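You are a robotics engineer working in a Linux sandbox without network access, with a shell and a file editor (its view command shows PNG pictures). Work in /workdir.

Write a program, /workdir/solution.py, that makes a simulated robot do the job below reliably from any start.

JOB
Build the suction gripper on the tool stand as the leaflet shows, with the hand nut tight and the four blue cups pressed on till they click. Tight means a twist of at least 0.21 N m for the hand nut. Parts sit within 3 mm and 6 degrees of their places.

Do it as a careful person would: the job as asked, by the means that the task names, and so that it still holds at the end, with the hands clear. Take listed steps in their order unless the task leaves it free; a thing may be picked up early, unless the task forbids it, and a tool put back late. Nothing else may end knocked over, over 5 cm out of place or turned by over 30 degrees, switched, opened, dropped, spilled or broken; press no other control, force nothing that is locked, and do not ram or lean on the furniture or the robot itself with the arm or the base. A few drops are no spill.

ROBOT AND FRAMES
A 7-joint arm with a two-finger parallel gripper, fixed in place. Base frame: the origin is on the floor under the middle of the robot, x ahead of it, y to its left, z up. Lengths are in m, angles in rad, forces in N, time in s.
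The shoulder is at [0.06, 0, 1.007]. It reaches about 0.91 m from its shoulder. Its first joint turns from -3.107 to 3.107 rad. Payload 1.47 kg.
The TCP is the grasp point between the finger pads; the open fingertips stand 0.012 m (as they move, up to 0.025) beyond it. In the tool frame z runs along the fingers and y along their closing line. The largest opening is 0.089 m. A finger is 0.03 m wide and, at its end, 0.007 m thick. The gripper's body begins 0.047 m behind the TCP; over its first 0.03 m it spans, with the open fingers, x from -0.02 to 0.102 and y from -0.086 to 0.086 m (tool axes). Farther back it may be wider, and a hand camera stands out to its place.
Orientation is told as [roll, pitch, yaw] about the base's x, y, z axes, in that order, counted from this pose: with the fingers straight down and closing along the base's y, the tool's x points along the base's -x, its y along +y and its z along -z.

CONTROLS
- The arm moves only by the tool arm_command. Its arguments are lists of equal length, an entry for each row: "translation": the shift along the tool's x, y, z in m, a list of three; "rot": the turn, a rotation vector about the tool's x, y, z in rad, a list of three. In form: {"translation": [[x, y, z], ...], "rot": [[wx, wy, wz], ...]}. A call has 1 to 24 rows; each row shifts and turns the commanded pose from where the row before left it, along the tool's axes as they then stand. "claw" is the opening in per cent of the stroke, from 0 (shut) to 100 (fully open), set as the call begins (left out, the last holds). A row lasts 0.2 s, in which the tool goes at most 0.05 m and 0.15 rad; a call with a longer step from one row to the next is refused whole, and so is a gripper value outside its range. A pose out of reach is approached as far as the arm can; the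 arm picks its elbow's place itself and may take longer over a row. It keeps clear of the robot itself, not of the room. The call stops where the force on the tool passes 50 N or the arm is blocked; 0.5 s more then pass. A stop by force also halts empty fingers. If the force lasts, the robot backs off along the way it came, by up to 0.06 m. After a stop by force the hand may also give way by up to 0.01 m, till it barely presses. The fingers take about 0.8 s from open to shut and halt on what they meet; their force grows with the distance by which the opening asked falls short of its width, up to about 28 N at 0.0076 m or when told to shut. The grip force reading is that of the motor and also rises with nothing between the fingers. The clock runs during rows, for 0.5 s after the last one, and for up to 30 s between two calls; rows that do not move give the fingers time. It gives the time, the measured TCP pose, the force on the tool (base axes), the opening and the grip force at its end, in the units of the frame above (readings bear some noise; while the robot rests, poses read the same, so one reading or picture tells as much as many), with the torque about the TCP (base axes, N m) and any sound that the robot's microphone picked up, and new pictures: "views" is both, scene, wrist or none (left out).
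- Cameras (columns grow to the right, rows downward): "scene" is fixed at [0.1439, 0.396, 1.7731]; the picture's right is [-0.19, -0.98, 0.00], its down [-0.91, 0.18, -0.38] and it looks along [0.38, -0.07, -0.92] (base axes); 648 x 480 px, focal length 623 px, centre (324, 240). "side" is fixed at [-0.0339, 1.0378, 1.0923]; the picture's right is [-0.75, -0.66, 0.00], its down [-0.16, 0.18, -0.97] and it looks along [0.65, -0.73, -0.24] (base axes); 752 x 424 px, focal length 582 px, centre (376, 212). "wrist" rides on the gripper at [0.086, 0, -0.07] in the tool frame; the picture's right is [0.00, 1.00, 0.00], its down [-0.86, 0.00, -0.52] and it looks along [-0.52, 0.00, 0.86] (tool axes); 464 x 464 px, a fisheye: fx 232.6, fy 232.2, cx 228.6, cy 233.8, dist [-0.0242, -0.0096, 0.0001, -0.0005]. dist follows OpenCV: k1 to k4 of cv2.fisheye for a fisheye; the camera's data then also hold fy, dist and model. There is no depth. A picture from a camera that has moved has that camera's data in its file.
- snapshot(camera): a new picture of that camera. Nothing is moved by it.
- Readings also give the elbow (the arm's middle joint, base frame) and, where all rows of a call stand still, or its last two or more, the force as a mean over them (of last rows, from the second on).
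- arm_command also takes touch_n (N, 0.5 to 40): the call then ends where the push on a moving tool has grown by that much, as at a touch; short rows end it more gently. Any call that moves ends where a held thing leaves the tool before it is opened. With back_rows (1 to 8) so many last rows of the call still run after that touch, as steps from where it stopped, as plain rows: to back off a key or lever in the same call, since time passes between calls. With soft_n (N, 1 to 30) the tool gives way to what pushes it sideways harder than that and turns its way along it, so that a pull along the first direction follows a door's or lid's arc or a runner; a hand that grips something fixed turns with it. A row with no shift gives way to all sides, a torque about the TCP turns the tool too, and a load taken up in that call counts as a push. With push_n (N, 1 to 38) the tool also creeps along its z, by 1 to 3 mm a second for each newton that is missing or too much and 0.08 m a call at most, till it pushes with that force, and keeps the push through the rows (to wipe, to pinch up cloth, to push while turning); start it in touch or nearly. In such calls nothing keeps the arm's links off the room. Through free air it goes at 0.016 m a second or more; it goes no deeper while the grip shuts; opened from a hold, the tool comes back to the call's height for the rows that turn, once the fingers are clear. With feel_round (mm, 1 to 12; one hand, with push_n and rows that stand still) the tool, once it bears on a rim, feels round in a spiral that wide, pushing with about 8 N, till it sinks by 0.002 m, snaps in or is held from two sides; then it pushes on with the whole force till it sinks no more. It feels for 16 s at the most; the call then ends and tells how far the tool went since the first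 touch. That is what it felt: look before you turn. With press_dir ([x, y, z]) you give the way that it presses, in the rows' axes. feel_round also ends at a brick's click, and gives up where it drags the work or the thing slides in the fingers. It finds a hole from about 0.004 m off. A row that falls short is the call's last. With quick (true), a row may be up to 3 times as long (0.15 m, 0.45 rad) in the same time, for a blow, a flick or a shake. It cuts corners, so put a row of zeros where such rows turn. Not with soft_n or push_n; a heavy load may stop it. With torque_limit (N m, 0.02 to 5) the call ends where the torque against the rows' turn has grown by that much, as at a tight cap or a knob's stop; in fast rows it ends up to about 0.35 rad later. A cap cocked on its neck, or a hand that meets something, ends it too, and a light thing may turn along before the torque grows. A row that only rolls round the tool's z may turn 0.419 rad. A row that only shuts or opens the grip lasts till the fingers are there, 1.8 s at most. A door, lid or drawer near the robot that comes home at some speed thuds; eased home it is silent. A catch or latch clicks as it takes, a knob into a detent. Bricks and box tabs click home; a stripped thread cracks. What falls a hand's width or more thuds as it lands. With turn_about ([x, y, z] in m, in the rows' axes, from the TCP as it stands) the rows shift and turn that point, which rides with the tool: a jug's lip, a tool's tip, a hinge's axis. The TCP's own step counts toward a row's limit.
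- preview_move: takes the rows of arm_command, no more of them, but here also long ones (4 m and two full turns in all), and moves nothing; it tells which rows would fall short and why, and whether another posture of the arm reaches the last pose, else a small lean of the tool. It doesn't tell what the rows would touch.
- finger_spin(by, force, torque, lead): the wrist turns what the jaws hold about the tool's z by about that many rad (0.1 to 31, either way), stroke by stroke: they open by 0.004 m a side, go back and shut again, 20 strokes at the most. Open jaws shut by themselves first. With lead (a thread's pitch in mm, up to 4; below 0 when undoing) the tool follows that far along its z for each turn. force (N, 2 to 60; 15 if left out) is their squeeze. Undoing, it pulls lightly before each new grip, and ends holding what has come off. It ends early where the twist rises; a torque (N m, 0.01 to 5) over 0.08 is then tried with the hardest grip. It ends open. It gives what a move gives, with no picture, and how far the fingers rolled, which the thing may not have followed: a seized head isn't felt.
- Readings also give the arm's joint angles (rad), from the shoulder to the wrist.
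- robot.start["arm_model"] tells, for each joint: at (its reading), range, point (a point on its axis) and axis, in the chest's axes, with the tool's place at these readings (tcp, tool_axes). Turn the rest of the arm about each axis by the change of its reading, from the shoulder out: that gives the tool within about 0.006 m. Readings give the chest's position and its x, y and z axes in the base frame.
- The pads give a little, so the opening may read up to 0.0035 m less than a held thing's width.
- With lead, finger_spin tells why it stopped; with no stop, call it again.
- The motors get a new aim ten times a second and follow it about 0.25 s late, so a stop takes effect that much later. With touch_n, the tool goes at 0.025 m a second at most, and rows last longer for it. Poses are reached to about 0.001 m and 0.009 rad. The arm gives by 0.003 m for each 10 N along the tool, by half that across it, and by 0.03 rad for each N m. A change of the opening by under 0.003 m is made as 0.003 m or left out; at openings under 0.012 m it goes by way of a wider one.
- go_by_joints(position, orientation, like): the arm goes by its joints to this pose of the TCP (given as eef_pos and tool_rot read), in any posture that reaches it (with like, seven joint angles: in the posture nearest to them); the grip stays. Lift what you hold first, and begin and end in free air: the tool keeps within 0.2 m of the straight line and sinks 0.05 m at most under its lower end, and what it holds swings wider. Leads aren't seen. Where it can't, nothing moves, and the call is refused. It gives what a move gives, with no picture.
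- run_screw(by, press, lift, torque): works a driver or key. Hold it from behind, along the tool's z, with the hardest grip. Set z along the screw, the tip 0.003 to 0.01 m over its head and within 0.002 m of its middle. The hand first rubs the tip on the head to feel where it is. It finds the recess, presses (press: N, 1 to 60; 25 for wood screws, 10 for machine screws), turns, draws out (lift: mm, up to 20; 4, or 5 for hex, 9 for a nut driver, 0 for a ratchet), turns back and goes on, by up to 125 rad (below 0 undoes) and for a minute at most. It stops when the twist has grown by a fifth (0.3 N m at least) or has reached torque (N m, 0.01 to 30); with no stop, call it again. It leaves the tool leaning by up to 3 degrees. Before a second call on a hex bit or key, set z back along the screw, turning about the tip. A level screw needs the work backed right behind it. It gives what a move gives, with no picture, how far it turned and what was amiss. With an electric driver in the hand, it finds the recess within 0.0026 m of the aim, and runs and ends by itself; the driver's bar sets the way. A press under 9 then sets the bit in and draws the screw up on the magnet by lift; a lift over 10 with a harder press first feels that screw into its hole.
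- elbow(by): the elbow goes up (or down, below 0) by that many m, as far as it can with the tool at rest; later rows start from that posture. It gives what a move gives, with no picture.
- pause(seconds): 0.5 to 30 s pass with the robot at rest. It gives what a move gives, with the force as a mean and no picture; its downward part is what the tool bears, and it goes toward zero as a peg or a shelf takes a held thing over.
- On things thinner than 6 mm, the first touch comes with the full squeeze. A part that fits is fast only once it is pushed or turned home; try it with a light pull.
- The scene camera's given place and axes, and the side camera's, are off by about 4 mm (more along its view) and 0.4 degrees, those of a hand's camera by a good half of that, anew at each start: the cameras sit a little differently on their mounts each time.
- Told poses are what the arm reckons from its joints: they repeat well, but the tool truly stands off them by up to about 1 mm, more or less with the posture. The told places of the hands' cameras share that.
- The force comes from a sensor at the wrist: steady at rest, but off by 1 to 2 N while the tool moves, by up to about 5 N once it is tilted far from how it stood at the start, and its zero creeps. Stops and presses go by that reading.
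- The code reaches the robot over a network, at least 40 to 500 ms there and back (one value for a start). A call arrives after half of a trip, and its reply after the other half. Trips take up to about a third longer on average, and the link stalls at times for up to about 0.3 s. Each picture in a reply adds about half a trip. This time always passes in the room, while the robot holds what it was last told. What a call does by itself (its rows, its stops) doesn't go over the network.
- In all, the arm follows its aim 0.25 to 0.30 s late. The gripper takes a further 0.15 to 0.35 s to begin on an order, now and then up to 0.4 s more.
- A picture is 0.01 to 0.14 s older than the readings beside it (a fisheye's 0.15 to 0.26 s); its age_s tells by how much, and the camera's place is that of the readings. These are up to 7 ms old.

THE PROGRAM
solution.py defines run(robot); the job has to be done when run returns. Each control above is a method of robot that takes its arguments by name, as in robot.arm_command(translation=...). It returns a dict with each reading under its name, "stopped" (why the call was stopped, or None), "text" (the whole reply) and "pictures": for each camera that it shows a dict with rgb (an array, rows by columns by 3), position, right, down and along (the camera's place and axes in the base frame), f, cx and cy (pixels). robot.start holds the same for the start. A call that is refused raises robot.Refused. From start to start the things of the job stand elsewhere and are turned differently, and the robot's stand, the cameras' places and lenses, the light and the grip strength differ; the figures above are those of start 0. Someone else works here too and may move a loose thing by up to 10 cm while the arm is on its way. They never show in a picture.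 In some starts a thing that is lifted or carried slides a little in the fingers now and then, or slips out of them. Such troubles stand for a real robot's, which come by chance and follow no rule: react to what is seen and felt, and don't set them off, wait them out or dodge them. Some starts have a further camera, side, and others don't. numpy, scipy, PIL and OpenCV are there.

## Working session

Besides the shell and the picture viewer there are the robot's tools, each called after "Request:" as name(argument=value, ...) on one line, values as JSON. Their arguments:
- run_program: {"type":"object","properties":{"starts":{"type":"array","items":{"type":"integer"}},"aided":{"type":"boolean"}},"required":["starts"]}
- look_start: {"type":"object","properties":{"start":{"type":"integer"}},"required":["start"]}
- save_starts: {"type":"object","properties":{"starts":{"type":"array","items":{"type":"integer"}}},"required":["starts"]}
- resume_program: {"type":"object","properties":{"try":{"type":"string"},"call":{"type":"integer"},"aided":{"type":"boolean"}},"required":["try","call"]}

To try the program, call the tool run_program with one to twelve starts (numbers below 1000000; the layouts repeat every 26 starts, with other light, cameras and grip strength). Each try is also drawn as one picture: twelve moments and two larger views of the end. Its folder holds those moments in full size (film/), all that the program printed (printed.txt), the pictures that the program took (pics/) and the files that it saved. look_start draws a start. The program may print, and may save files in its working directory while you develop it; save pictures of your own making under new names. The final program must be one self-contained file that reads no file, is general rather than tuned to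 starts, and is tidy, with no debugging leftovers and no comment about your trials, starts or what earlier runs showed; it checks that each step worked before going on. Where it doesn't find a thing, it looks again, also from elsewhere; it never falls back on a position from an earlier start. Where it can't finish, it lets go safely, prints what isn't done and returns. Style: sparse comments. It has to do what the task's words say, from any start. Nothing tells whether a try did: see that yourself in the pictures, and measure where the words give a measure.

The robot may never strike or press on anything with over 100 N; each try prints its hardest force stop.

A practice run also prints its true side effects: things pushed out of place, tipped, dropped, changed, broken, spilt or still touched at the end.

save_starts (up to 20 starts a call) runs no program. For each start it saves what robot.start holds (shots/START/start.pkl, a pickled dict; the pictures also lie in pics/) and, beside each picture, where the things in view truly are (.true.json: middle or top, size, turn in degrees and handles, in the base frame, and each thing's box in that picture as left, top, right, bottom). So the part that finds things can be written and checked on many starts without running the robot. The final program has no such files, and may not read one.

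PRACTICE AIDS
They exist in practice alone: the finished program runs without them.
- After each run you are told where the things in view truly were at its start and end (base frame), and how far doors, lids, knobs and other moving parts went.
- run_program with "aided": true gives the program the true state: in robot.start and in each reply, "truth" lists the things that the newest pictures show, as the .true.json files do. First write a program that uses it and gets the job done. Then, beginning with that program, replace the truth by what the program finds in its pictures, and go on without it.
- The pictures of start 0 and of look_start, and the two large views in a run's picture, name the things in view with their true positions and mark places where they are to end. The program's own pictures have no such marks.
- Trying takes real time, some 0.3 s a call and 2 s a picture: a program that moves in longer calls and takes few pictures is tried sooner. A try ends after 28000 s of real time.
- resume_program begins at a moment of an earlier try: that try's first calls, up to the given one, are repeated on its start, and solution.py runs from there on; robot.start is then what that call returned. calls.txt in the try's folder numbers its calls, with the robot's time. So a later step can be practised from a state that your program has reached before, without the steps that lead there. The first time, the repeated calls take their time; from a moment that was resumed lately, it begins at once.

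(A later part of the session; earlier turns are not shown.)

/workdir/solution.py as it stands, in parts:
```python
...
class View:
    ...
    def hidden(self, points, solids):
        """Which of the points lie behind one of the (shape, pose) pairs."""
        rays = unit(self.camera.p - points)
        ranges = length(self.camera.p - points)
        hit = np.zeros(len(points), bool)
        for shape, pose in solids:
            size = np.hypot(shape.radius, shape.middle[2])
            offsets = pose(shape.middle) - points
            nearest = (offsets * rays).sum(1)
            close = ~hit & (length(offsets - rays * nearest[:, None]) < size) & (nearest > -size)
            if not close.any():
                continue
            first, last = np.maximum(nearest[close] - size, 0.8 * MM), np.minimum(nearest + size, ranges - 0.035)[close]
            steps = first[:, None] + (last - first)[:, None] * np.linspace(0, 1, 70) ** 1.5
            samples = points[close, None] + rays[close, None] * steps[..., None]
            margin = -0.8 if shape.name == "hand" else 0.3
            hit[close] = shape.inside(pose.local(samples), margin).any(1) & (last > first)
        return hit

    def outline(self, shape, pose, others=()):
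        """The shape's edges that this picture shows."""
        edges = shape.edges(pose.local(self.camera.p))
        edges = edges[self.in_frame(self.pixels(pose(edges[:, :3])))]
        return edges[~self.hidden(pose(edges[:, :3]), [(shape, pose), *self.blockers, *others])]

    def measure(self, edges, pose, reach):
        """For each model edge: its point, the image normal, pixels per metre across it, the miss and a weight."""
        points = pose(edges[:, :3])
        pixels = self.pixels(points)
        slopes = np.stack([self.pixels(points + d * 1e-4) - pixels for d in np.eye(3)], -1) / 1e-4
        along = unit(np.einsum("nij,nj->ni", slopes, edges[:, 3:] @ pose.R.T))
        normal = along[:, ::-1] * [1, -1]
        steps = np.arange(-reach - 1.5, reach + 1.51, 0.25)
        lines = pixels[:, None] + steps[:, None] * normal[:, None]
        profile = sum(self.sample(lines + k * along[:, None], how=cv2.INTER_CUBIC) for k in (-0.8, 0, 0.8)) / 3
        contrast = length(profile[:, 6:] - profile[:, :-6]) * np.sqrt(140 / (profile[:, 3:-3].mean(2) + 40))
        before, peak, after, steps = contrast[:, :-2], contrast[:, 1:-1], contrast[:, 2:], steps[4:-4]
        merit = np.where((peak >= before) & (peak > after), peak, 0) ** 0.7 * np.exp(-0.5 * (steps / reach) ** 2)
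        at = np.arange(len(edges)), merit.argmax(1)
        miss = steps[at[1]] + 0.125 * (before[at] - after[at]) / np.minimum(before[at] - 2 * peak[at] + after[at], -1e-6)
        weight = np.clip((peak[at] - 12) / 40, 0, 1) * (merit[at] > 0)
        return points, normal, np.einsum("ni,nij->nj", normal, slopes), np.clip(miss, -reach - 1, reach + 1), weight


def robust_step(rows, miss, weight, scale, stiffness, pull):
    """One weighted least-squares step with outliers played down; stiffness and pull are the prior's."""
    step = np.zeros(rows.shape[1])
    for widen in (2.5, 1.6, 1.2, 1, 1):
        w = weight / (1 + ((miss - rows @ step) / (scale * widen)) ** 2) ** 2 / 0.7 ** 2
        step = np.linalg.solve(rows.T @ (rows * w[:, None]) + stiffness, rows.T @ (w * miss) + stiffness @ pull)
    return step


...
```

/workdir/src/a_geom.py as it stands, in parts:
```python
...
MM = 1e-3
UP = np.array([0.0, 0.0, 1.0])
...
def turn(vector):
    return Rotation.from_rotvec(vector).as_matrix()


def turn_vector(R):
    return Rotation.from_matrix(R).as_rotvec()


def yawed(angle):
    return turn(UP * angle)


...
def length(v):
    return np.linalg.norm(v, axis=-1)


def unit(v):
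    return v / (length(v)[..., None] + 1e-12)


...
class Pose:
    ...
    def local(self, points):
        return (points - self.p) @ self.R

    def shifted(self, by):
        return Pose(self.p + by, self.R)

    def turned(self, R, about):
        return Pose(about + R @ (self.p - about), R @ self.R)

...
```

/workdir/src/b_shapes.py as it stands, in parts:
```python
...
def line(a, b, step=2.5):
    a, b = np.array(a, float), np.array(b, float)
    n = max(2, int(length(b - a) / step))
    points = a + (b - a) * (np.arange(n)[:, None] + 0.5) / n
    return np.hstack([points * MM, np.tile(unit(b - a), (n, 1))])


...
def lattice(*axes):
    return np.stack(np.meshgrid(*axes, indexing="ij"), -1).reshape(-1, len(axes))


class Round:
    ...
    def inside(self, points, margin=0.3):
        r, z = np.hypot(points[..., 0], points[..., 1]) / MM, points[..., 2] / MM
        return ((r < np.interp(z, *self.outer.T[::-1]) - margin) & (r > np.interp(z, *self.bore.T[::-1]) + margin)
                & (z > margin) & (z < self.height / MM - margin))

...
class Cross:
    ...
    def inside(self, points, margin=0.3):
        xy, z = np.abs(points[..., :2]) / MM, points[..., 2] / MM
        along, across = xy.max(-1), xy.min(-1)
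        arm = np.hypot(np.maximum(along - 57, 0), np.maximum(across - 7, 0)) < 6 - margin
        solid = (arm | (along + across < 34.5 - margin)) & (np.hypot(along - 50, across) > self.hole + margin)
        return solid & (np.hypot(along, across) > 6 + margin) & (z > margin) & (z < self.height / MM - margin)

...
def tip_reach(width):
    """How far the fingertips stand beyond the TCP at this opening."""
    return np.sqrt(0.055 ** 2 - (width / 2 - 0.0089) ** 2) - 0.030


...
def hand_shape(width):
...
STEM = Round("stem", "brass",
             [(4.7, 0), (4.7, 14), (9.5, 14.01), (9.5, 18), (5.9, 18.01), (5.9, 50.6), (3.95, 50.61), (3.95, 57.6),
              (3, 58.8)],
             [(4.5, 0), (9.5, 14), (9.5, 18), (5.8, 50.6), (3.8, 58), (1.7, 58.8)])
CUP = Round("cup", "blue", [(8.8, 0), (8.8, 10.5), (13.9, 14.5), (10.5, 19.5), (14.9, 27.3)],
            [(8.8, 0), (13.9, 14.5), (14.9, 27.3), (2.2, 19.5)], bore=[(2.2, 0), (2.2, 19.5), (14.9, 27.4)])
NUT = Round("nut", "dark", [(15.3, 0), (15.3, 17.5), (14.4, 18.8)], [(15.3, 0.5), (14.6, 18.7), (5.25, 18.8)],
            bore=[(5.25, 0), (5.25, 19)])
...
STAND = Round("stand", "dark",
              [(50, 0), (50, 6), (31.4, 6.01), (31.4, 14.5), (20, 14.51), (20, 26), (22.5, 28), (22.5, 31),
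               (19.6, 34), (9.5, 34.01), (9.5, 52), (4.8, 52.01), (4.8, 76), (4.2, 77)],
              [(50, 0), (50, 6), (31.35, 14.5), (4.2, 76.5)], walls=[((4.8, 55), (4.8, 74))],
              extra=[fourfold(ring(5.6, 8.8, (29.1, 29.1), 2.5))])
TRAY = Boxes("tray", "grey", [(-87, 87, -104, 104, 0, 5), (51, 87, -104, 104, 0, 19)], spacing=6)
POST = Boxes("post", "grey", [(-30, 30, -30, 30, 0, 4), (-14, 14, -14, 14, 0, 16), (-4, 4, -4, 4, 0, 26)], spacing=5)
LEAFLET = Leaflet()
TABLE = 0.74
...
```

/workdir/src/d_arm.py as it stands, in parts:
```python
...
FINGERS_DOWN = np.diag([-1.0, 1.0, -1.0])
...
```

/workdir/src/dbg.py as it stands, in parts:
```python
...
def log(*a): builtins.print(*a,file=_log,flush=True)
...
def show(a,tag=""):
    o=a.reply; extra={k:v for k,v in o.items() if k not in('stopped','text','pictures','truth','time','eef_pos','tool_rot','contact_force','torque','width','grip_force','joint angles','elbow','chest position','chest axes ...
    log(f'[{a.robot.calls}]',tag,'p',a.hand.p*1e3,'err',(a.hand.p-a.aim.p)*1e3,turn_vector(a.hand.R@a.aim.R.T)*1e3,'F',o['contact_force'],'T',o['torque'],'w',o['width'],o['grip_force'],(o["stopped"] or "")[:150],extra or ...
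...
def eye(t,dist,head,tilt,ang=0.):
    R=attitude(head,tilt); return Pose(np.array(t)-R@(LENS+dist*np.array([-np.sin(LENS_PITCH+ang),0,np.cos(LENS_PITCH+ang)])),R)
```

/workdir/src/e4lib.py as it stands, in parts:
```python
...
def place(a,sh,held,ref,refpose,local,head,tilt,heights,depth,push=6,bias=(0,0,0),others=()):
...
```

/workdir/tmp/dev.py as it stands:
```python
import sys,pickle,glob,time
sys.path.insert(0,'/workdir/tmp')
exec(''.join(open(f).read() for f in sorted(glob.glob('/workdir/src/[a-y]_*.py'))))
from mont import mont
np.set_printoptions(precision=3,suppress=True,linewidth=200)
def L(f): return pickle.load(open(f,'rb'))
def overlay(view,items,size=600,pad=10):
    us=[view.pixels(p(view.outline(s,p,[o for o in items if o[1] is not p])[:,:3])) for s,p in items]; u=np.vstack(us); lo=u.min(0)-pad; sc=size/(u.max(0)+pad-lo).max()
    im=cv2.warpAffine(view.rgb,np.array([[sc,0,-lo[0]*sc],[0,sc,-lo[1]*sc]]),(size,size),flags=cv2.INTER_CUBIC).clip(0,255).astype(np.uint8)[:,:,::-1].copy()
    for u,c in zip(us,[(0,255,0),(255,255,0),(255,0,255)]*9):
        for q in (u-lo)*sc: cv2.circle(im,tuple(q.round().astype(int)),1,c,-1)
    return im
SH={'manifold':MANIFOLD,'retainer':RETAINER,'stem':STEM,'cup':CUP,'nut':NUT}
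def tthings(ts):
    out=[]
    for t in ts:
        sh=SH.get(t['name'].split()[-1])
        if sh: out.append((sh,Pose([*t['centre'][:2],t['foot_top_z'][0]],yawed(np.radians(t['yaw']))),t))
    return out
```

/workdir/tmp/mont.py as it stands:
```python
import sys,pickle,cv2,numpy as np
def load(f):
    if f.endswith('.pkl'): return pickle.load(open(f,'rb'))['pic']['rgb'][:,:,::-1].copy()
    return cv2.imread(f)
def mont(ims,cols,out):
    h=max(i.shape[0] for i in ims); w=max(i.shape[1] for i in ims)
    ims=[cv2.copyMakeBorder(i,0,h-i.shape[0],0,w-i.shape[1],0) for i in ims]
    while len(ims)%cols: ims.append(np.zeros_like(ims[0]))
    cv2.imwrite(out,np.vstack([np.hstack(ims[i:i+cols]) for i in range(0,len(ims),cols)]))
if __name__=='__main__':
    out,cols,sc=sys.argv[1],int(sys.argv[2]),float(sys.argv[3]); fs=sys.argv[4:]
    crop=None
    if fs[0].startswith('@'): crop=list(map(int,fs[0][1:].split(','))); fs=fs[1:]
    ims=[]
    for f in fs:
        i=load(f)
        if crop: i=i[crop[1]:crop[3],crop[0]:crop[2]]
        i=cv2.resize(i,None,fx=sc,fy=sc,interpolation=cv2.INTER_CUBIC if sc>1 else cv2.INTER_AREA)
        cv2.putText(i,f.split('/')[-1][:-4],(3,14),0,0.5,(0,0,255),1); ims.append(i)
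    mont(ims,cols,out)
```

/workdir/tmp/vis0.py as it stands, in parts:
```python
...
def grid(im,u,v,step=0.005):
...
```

View /workdir/tmp/a.png

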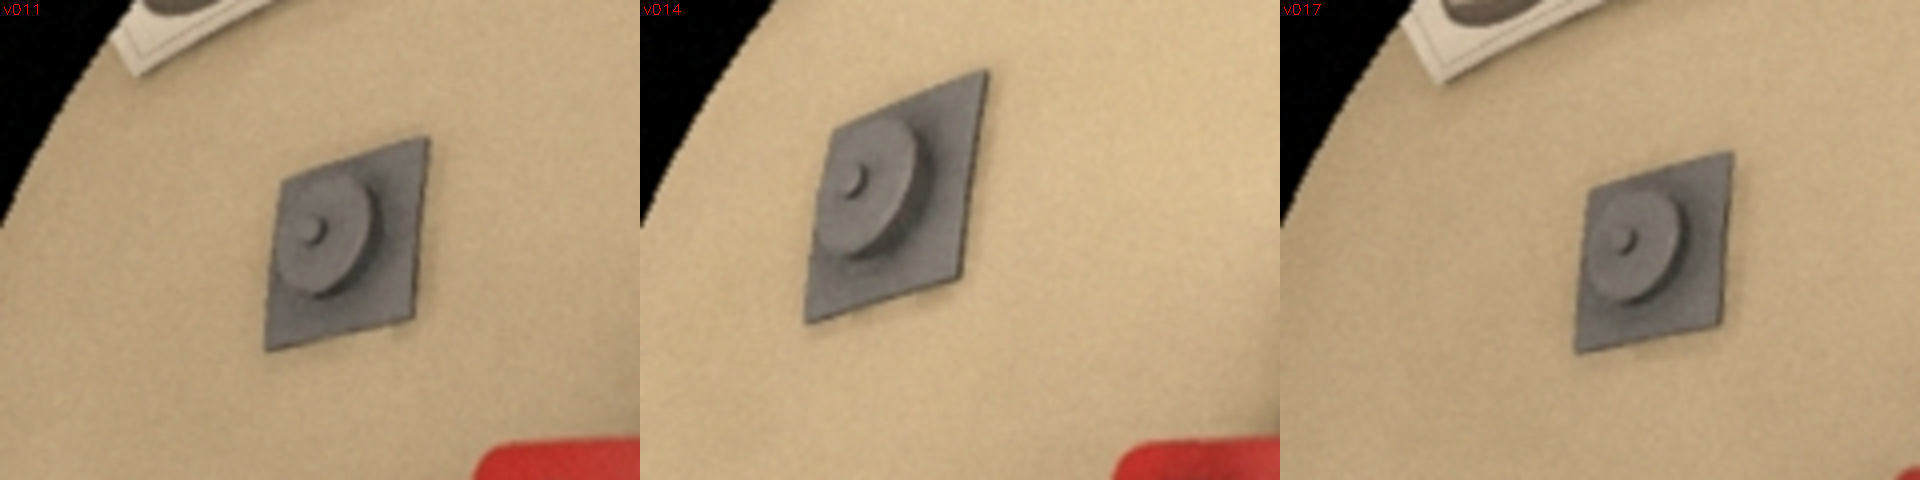

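```bash
cd /workdir; sed -i 's/(-14, 14, -14, 14, 0, 16), (-4, 4, -4, 4, 0, 26)/(-19, 19, -19, 19, 0, 16), (-4, 4, -4, 4, 0, 22)/' src/b_shapes.py
cat > src/c_vision.py <<'E'
# ---------------------------------------------------------------- pictures

def ramp(values, low, high):
    return np.clip((values - low) / (high - low), 0, 1)


def paint(canvas, outlines, value):
    for outline in outlines:
        hull = cv2.convexHull(np.rint(np.clip(outline, -2000, 2000) * 16).astype(np.int32))
        cv2.fillConvexPoly(canvas, hull, value, cv2.LINE_8, 4)


def grown(mask, by):
    return cv2.dilate(mask, cv2.getStructuringElement(cv2.MORPH_ELLIPSE, (2 * by + 1, 2 * by + 1)))


class View:
    """A picture of the hand's camera. trim holds the corrections of the camera's place, turn and centre."""

    def __init__(self, picture, hand, width, trim, tone=None):
        self.rgb = picture["rgb"].astype(np.float32)
        self.focal = np.array([picture["f"], picture["fy"]])
        self.told_centre = np.array([picture["cx"], picture["cy"]])
        self.dist = picture["dist"]
        u, _, v = np.linalg.svd(np.column_stack([picture["right"], picture["down"], picture["along"]]))
        self.told = Pose(picture["position"], u @ v)
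        self.hand, self.width = hand, width
        self.retrim(trim)
        self.grid = lattice(*map(np.arange, self.rgb.shape[:2]))[:, ::-1].reshape(*self.rgb.shape[:2], 2)
        fingers = np.zeros(self.rgb.shape[:2], np.uint8)
        paint(fingers, self.pixels(hand(hand_shape(width).pieces[2:])), 1)
        body = self.grid[..., 1] > self.pixels(hand([0.021, 0.056, -0.046]))[1] - 12
        self.clear = self.in_frame(self.grid) & (grown(fingers, 3) == 0) & ~body
        self.sort_colours(tone)

    def retrim(self, trim):
        self.camera = self.told * Pose(trim[:3], turn(trim[3:6]))
        self.centre = self.told_centre + trim[6:]

    def sort_colours(self, tone):
        """Rates each pixel for each colour against the table's tone, which is sought from the one given."""
        red, green, blue = np.moveaxis(np.log(cv2.GaussianBlur(self.rgb, (0, 0), 0.6) + 6), -1, 0)
        hues = np.dstack([red - green, blue - green])
        smooth = cv2.GaussianBlur(hues, (0, 0), 1.3)
        samples = smooth[self.clear][::7]
        self.tone = np.median(samples, axis=0) if tone is None else tone
        for span in (0.1, 0.06, 0.05):
            near = samples[length(samples - self.tone) < span]
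            self.tone = np.median(near, axis=0) if len(near) > 300 else self.tone
        bare = (length(smooth - self.tone) < 0.06) & self.clear
        level = np.median(green[bare]) if bare.any() else np.median(green)
        bare &= np.abs(green - level) < 0.5
        blurred = [cv2.blur(cv2.blur(np.float32(a), (61, 61)), (61, 61)) for a in (bare * (green - level), bare)]
        light = green - level - blurred[0] / (blurred[1] + 0.02)
        warm, cold = np.moveaxis(hues - self.tone, -1, 0)
        neutral = ramp(cold - warm, 0.7, 0.45) * ramp(warm, 0.45, 0.25) * ramp(cold, -0.4, -0.2)
        self.colours = {"blue": ramp(cold - warm, 0.45, 0.85), "red": ramp(warm + 0.5 * np.minimum(cold, 0), 0.3, 0.7),
                        "brass": ramp(-cold, 0.2, 0.55) * ramp(warm, 0.9, 0.65),
                        "dark": ramp(-light, 0.35, 0.9) * neutral,
                        "grey": ramp((smooth - self.tone) @ [-0.5, 1], 0.03, 0.11) * ramp(light, -1.3, -0.9) * neutral,
                        "bare": bare}
        self.colours = {name: np.float32(rating) for name, rating in self.colours.items()}

    def bend(self, angle):
        return 1 + np.polyval([*self.dist[::-1], 0], angle ** 2)

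    def pixels(self, points):
        q = self.camera.local(points)
        r = np.hypot(q[..., 0], q[..., 1]) + 1e-12
        angle = np.minimum(np.arctan2(r, q[..., 2]), 1.5)
        return q[..., :2] * (angle * self.bend(angle) / r)[..., None] * self.focal + self.centre

    def onto(self, pixels, height):
        """Where the rays of these pixels come down to that height."""
        offsets = (pixels - self.centre) / self.focal
        angle = bent = length(offsets) + 1e-9
        for _ in range(5):
            angle = bent / self.bend(angle)
        rays = np.concatenate([offsets * (np.sin(angle) / bent)[..., None], np.cos(angle)[..., None]], -1)
        rays = rays @ self.camera.R.T
        return self.camera.p + rays * ((height - self.camera.p[2]) / np.minimum(rays[..., 2], -0.05))[..., None]

    def in_frame(self, pixels):
        size = np.array(self.rgb.shape[1::-1])
        return ((pixels > 3) & (pixels < size - 4)).all(-1) & (length(pixels - self.centre) < 1.03 * self.focal[0])

    def sample(self, pixels, image, how=cv2.INTER_LINEAR):
        spots = pixels.reshape(-1, 2).astype(np.float32)
        padded = np.resize(spots, (len(spots) // 512 + 1, 512, 2))
        values = cv2.remap(np.float32(image), padded, None, how)
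        return values.reshape((-1,) + image.shape[2:])[:len(spots)].reshape(pixels.shape[:-1] + image.shape[2:])

    def usable(self, known, colour):
        """The pixels that neither the hand nor a known thing of a like colour covers."""
        covered = np.zeros(self.clear.shape, np.uint8)
        for shape, pose in known:
            if shape.colour in ("any", colour) or (colour == "grey" and shape.colour == "dark"):
                paint(covered, self.pixels(pose(shape.pieces)), 1)
        return self.clear & (grown(covered, 2) == 0)

    def blobs(self, colour, usable):
        """The middle and the area of each patch of a colour."""
        patches = np.uint8((self.colours[colour] > 0.55) & usable)
        _, _, stats, middles = cv2.connectedComponentsWithStats(patches)
        return middles[1:], stats[1:, cv2.CC_STAT_AREA]

    def overlap(self, shape, pose, shifts, usable):
        """At each shift of the pose: how well the colour fills just the silhouette, and how much of that shows."""
        middle = pose(shape.middle)
        spots, at = self.pixels(middle + shifts), self.pixels(middle)
        if not self.in_frame(at):
            return np.zeros(len(shifts)), np.zeros(len(shifts))
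        fineness = self.focal[0] / length(middle - self.camera.p) * MM
        zoom = np.clip(35 * MM / shape.radius, 0.25, 1.2) / fineness
        outlines = (self.pixels(pose(shape.pieces)) - at) * zoom
        half = np.ceil(np.abs(outlines).max((0, 1))).astype(int) + 5
        stencil = np.zeros(2 * half[::-1] + 1, np.uint8)
        paint(stencil, outlines + half, 1)
        if shape is STAND:
            paint(stencil, outlines[1:] + half, 0)
        rim = grown(stencil, 4) - stencil
        reach = np.ceil(np.abs(spots - at).max(0) * zoom).astype(int) + 1
        warp = np.column_stack([np.eye(2) * zoom, half + reach - at * zoom])
        shown, filled = [cv2.warpAffine(np.float32(image), warp, tuple(map(int, 2 * (half + reach) + 1)))
                         for image in (usable, usable * self.colours[shape.colour])]
        places = (spots - at) * zoom + reach
        sums = [self.sample(places, cv2.matchTemplate(image, np.float32(mask), cv2.TM_CCORR)) / mask.sum()
                for mask in (stencil, rim) for image in (filled, shown)]
        return sums[0] / (sums[1] + 0.02) - sums[2] / (sums[3] + 0.02), sums[1] * min(fineness, 1.0) ** 2

    def hidden(self, points, solids):
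        """Which of the points lie behind one of the (shape, pose) pairs."""
        rays = unit(self.camera.p - points)
        ranges = length(self.camera.p - points)
        hit = np.zeros(len(points), bool)
        for shape, pose in solids:
            size = np.hypot(shape.radius, shape.middle[2])
            offsets = pose(shape.middle) - points
            nearest = (offsets * rays).sum(1)
            close = ~hit & (length(offsets - rays * nearest[:, None]) < size) & (nearest > -size)
            if not close.any():
                continue
            first = np.maximum(nearest[close] - size, 0.8 * MM)
            last = np.minimum(nearest + size, ranges - 0.035)[close]
            steps = first[:, None] + (last - first)[:, None] * np.linspace(0, 1, 70) ** 1.5
            samples = points[close, None] + rays[close, None] * steps[..., None]
            margin = -0.8 if shape.name == "hand" else 0.3
            hit[close] = shape.inside(pose.local(samples), margin).any(1) & (last > first)
        return hit

    def outline(self, shape, pose, others=()):
        """The shape's edges that this picture shows."""
        edges = shape.edges(pose.local(self.camera.p))
        edges = edges[self.in_frame(self.pixels(pose(edges[:, :3])))]
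        return edges[~self.hidden(pose(edges[:, :3]), [(shape, pose), (hand_shape(self.width), self.hand), *others])]

    def measure(self, edges, pose, reach):
        """For each model edge: its point, the image normal, pixels per metre across it, the miss and a weight."""
        points = pose(edges[:, :3])
        pixels = self.pixels(points)
        slopes = np.stack([self.pixels(points + d * 1e-4) - pixels for d in np.eye(3)], -1) / 1e-4
        along = unit(np.einsum("nij,nj->ni", slopes, edges[:, 3:] @ pose.R.T))
        normal = along[:, ::-1] * [1, -1]
        steps = np.arange(-reach - 1.5, reach + 1.51, 0.25)
        lines = pixels[:, None] + steps[:, None] * normal[:, None]
        profile = sum(self.sample(lines + k * along[:, None], self.rgb, cv2.INTER_CUBIC) for k in (-0.8, 0, 0.8)) / 3
        contrast = length(profile[:, 6:] - profile[:, :-6]) * np.sqrt(140 / (profile[:, 3:-3].mean(2) + 40))
        before, peak, after, steps = contrast[:, :-2], contrast[:, 1:-1], contrast[:, 2:], steps[4:-4]
        merit = np.where((peak >= before) & (peak > after), peak, 0) ** 0.7 * np.exp(-0.5 * (steps / reach) ** 2)
        at = np.arange(len(edges)), merit.argmax(1)
        curve = np.minimum(before[at] - 2 * peak[at] + after[at], -1e-6)
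        miss = np.clip(steps[at[1]] + 0.125 * (before[at] - after[at]) / curve, -reach - 1, reach + 1)
        weight = ramp(peak[at], 12, 52) * (merit[at] > 0)
        return points, normal, np.einsum("ni,nij->nj", normal, slopes), miss, weight


# ---------------------------------------------------------------- finding things

def resting_poses(shape):
    """The ways in which the shape can rest on a floor at height 0, with its middle over the origin."""
    if shape is STAND:
        turns = [np.eye(3)]
    elif shape is TRAY:
        turns = [yawed(a) for a in np.radians(np.arange(-20, 21, 4))]
    elif isinstance(shape, Cross):
        turns = [yawed(a) for a in np.radians(np.arange(-45, 45, 7.5))]
    else:
        count, leans = {STEM: (30, [96]), CUP: (12, [83]), NUT: (6, [90])}[shape]
        turns = [np.eye(3)] + [turn([np.pi, 0, 0])] * (shape is CUP)
        turns += [yawed(2 * np.pi * k / count) @ turn([0, np.radians(lean), 0]) for lean in leans for k in range(count)]
    return [Pose(-R @ shape.middle * [1, 1, 0] - UP * (shape.pieces @ R[2]).min(), R) for R in turns]


def match(views, usable, shape, poses, seed, floor, heights):
    """The best score and pose of the shape near the seed; floor gives the usual height at a place."""
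    span = 0.3 * shape.radius + 0.02
    offsets = np.linspace(-span, span, 33)
    shifts = lattice(offsets, offsets, heights)
    seed = np.array([*seed[:2], floor(seed)])
    best = (-1.0, None)
    for pose in poses:
        results = np.array([v.overlap(shape, pose.shifted(seed), shifts, u) for v, u in zip(views, usable)])
        scores, weights = results[:, 0], results[:, 1]
        total = (scores * weights).sum(0) / (weights.sum(0) + 0.03) - 0.06 * (shifts[:, 2] != 0)
        total -= 0.04 * (pose.lean > 0.1)
        if total.max() > best[0]:
            best = (total.max(), pose.shifted(seed + shifts[total.argmax()]))
    return best


def spot(views, shape, known, floor, wanted, count=1, heights=(0.0,), least=0.4):
    """Up to count loose things of this shape, best first, at places where wanted(place) holds."""
    found, tried = [], []
    poses = resting_poses(shape)
    cover = cv2.contourArea(cv2.convexHull(np.float32(shape.pieces[..., :2].reshape(-1, 2))))
    for _ in range(2):
        usable = [view.usable(known + [(shape, pose) for _, pose in found], shape.colour) for view in views]
        results = []
        for view, mask in zip(views, usable):
            middles, areas = view.blobs(shape.colour, mask)
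            seeds = view.onto(middles, TABLE + min(shape.middle[2], 0.016))
            sizes = areas * (length(seeds - view.camera.p) / view.focal[0]) ** 2 / cover
            for seed, size in zip(seeds, sizes):
                if 0.1 < size < 12 and wanted(seed) and all(length(seed - other) > 0.01 for other in tried):
                    tried.append(seed)
                    results.append(match(views, usable, shape, poses, seed, floor, heights))
        for score, pose in sorted(results, key=lambda result: -result[0]):
            if score > least and all(length(pose(shape.middle) - other(shape.middle)) > 0.02 for _, other in found):
                found.append((score, pose))
        if len(found) >= count:
            break
    found.sort(key=lambda result: -result[0])
    return found[:count]


def find_leaflet(views):
    """The leaflet's pose, from its blue and red drawings; None if they don't show."""
    layers = [cv2.GaussianBlur(np.dstack([v.colours["blue"], v.colours["red"], np.float32(v.clear)]), (0, 0), 1.5)
              for v in views]

    def rate(places):
        cos, sin = np.cos(places[:, 2:]), np.sin(places[:, 2:])
        total = 0
        for marks, mix in ((LEAFLET.blue, [1, 0]), (LEAFLET.red, [0, 0.6]), (LEAFLET.blank, [-1, -1])):
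            x, y, z = marks.T
            points = np.stack([places[:, :1] + cos * x - sin * y, places[:, 1:2] + sin * x + cos * y,
                               TABLE + z + 0 * cos], -1)
            sums = sum(v.sample(v.pixels(points), layer).sum(1) for v, layer in zip(views, layers))
            total = total + sums[:, :2] @ mix / (sums[:, 2] + 3)
        return total

    places = []
    for view in views:
        middles, areas = view.blobs("blue", view.clear)
        for mark in LEAFLET.blue[4:8]:
            for yaw in np.radians(np.arange(-45, 46, 3)):
                origins = view.onto(middles[areas > 12], TABLE + mark[2]) - yawed(yaw) @ mark
                places.append(origins * [1, 1, 0] + UP * yaw)
    places = np.vstack(places)
    if not len(places):
        return None
    for scale in (1.0, 0.4):
        places = places[rate(places).argmax()] + lattice(*[np.linspace(-1, 1, 7)] * 3) * [0.009, 0.009, 0.05] * scale
    scores = rate(places)
    x, y, yaw = places[scores.argmax()]
    return Pose([x, y, TABLE], yawed(yaw)) if scores.max() > 0.6 else None


# ---------------------------------------------------------------- measuring

def robust_step(rows, miss, weight, scale, stiffness, pull):
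    """One weighted least-squares step with outliers played down; stiffness and pull are the prior's."""
    step = np.zeros(rows.shape[1])
    for widen in (2.5, 1.6, 1.2, 1, 1):
        w = weight / (1 + ((miss - rows @ step) / (scale * widen)) ** 2) ** 2 / 0.7 ** 2
        step = np.linalg.solve(rows.T @ (rows * w[:, None]) + stiffness, rows.T @ (w * miss) + stiffness @ pull)
    return step


def fit(views, shape, prior, spread, axes=np.eye(3), start=None, reach=5, others=()):
    """Moves the shape onto its edges in the pictures. spread is the prior's doubt in mm and degrees along axes.

    Returns the pose and the share of its edges that were met.
    """
    pose = start or prior
    spread = np.array(spread, float) * np.repeat([MM, np.pi / 180], 3)
    basis = np.kron(np.eye(2), axes)
    stiffness = basis @ np.diag(spread ** -2) @ basis.T
    for stage, span in enumerate(np.maximum(np.array([1, 0.8, 0.6, 0.4, 0.25, 0, 0]) * reach, 1.3)):
        if stage in (0, 4):
            outlines = [(view, view.outline(shape, pose, others)) for view in views]
        measures = [view.measure(edges, pose, span) for view, edges in outlines if len(edges) >= 12]
        if not measures:
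            return pose, 0.0
        points, _, slopes, miss, weight = map(np.concatenate, zip(*measures))
        middle = pose(shape.middle)
        rows = np.hstack([slopes, np.cross(points - middle, slopes)])
        pull = np.r_[prior(shape.middle) - middle, turn_vector(prior.R @ pose.R.T)]
        step = robust_step(rows, miss, weight, 0.45 * span, stiffness, pull)
        pose = pose.turned(turn(step[3:]), middle).shifted(step[:3])
    return pose, float(np.mean((np.abs(miss - rows @ step) < 0.8) & (weight > 0.1)))


def calibrate(views, stand):
    """Finds the camera's trim and the stand's pose together, from views of the stand and the fingers' symmetry."""
    doubt = np.r_[[20 * MM] * 2, 0.6 * MM, 0.2, [2.5 * MM] * 3, [0.005] * 3, 1.5, 1.5,
                  np.tile([0.35 * MM] * 3 + [0.0007] * 3, len(views))]
    state = np.zeros(len(doubt))

    def equations(view, own, edges, pose, span):
        points, normal, slopes, miss, weight = view.measure(edges, pose, span)
        rows = np.zeros((len(miss), len(state)))
        if pose is not view.hand:
            rows[:, :3], rows[:, 3] = slopes, np.cross(points - pose.p, slopes)[:, 2]
        rows[:, 4:10] = rows[:, own] = -np.hstack(
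            [slopes @ view.camera.R, np.cross(points - view.camera.p, slopes) @ view.camera.R])
        rows[:, 10:12] = normal
        return np.column_stack([rows, miss, weight])

    for span in (6, 5, 4, 3, 2, 1.5, 1.3, 1.3):
        pose = Pose(stand.p + state[:3], yawed(state[3]) @ stand.R)
        blocks = []
        for i, view in enumerate(views):
            own = slice(12 + 6 * i, 18 + 6 * i)
            view.retrim(state[4:12] + np.r_[state[own], 0, 0])
            blocks.append(equations(view, own, view.outline(STAND, pose), pose, span))
            w, tip = view.width / 2 / MM, tip_reach(view.width) / MM
            left, right = [equations(view, own, np.vstack([line((x, side * y, tip - 16), (x, side * y, tip - 2), 1)
                                                           for x, y in ((-15, w), (15, w + 6.3))]),
                                     view.hand, max(span, 3)) for side in (-1, 1)]
            blocks.append(np.column_stack([(left + right)[:, :-1] / 2, 3 * left[:, -1] * right[:, -1]]))
        table = np.vstack(blocks)
        state += robust_step(table[:, :-2], table[:, -2], table[:, -1], 0.45 * span, np.diag(doubt ** -2), -state)
    return state[4:12], Pose(stand.p + state[:3], yawed(state[3]) @ stand.R)


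E
cat >> tmp/dev.py <<'E'
def V(f,trim=None,tone=None):
    d=L(f); r=d['last']; hand=Pose(r['eef_pos'],Rotation.from_euler('xyz',r['tool_rot']).as_matrix()@FINGERS_DOWN)
    v=View(d['pic'],hand,r['width'],np.zeros(8) if trim is None else trim,tone); v.truth=d['truth']; return v
def bgr(v): return v.rgb.clip(0,255).astype(np.uint8)[:,:,::-1].copy()
def classes(v):
    c=v.colours; im=np.zeros_like(v.rgb)+60
    for n,col in (('grey',(200,200,200)),('dark',(0,200,0)),('brass',(0,220,255)),('red',(0,0,255)),('blue',(255,80,0))): im+=c[n][...,None]*(np.array(col)-im)
    im[~v.clear]*=.4
    return im.astype(np.uint8)
def ps(q): return f'{(q.p*1e3).round(1)} yaw {np.degrees(q.yaw):.1f} lean {np.degrees(q.lean):.1f}'
E
python3 - <<'E'
import sys; sys.path.insert(0,'tmp')
from dev import *
ims=[]
for f in ('012_start105/v005','012_start108/v003','012_start111/v022','013_start116/v005','013_start118/v018','012_start114/v024'):
    t=time.time(); v=V(f'runs/{f}.pkl'); print(time.time()-t,v.tone); b=bgr(v); b[~v.clear]//=2; b[~v.clear,2]+=60; ims+=[b,classes(v)]
mont(ims,4,'tmp/a.png')
E
```

```text
0.05038809776306152 [ 0.157 -0.244]
0.04273724555969238 [ 0.035 -0.228]
0.03971719741821289 [ 0.118 -0.241]
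0.03808116912841797 [ 0.107 -0.198]
0.036696434020996094 [ 0.127 -0.246]
0.04250764846801758 [ 0.18  -0.274]
```

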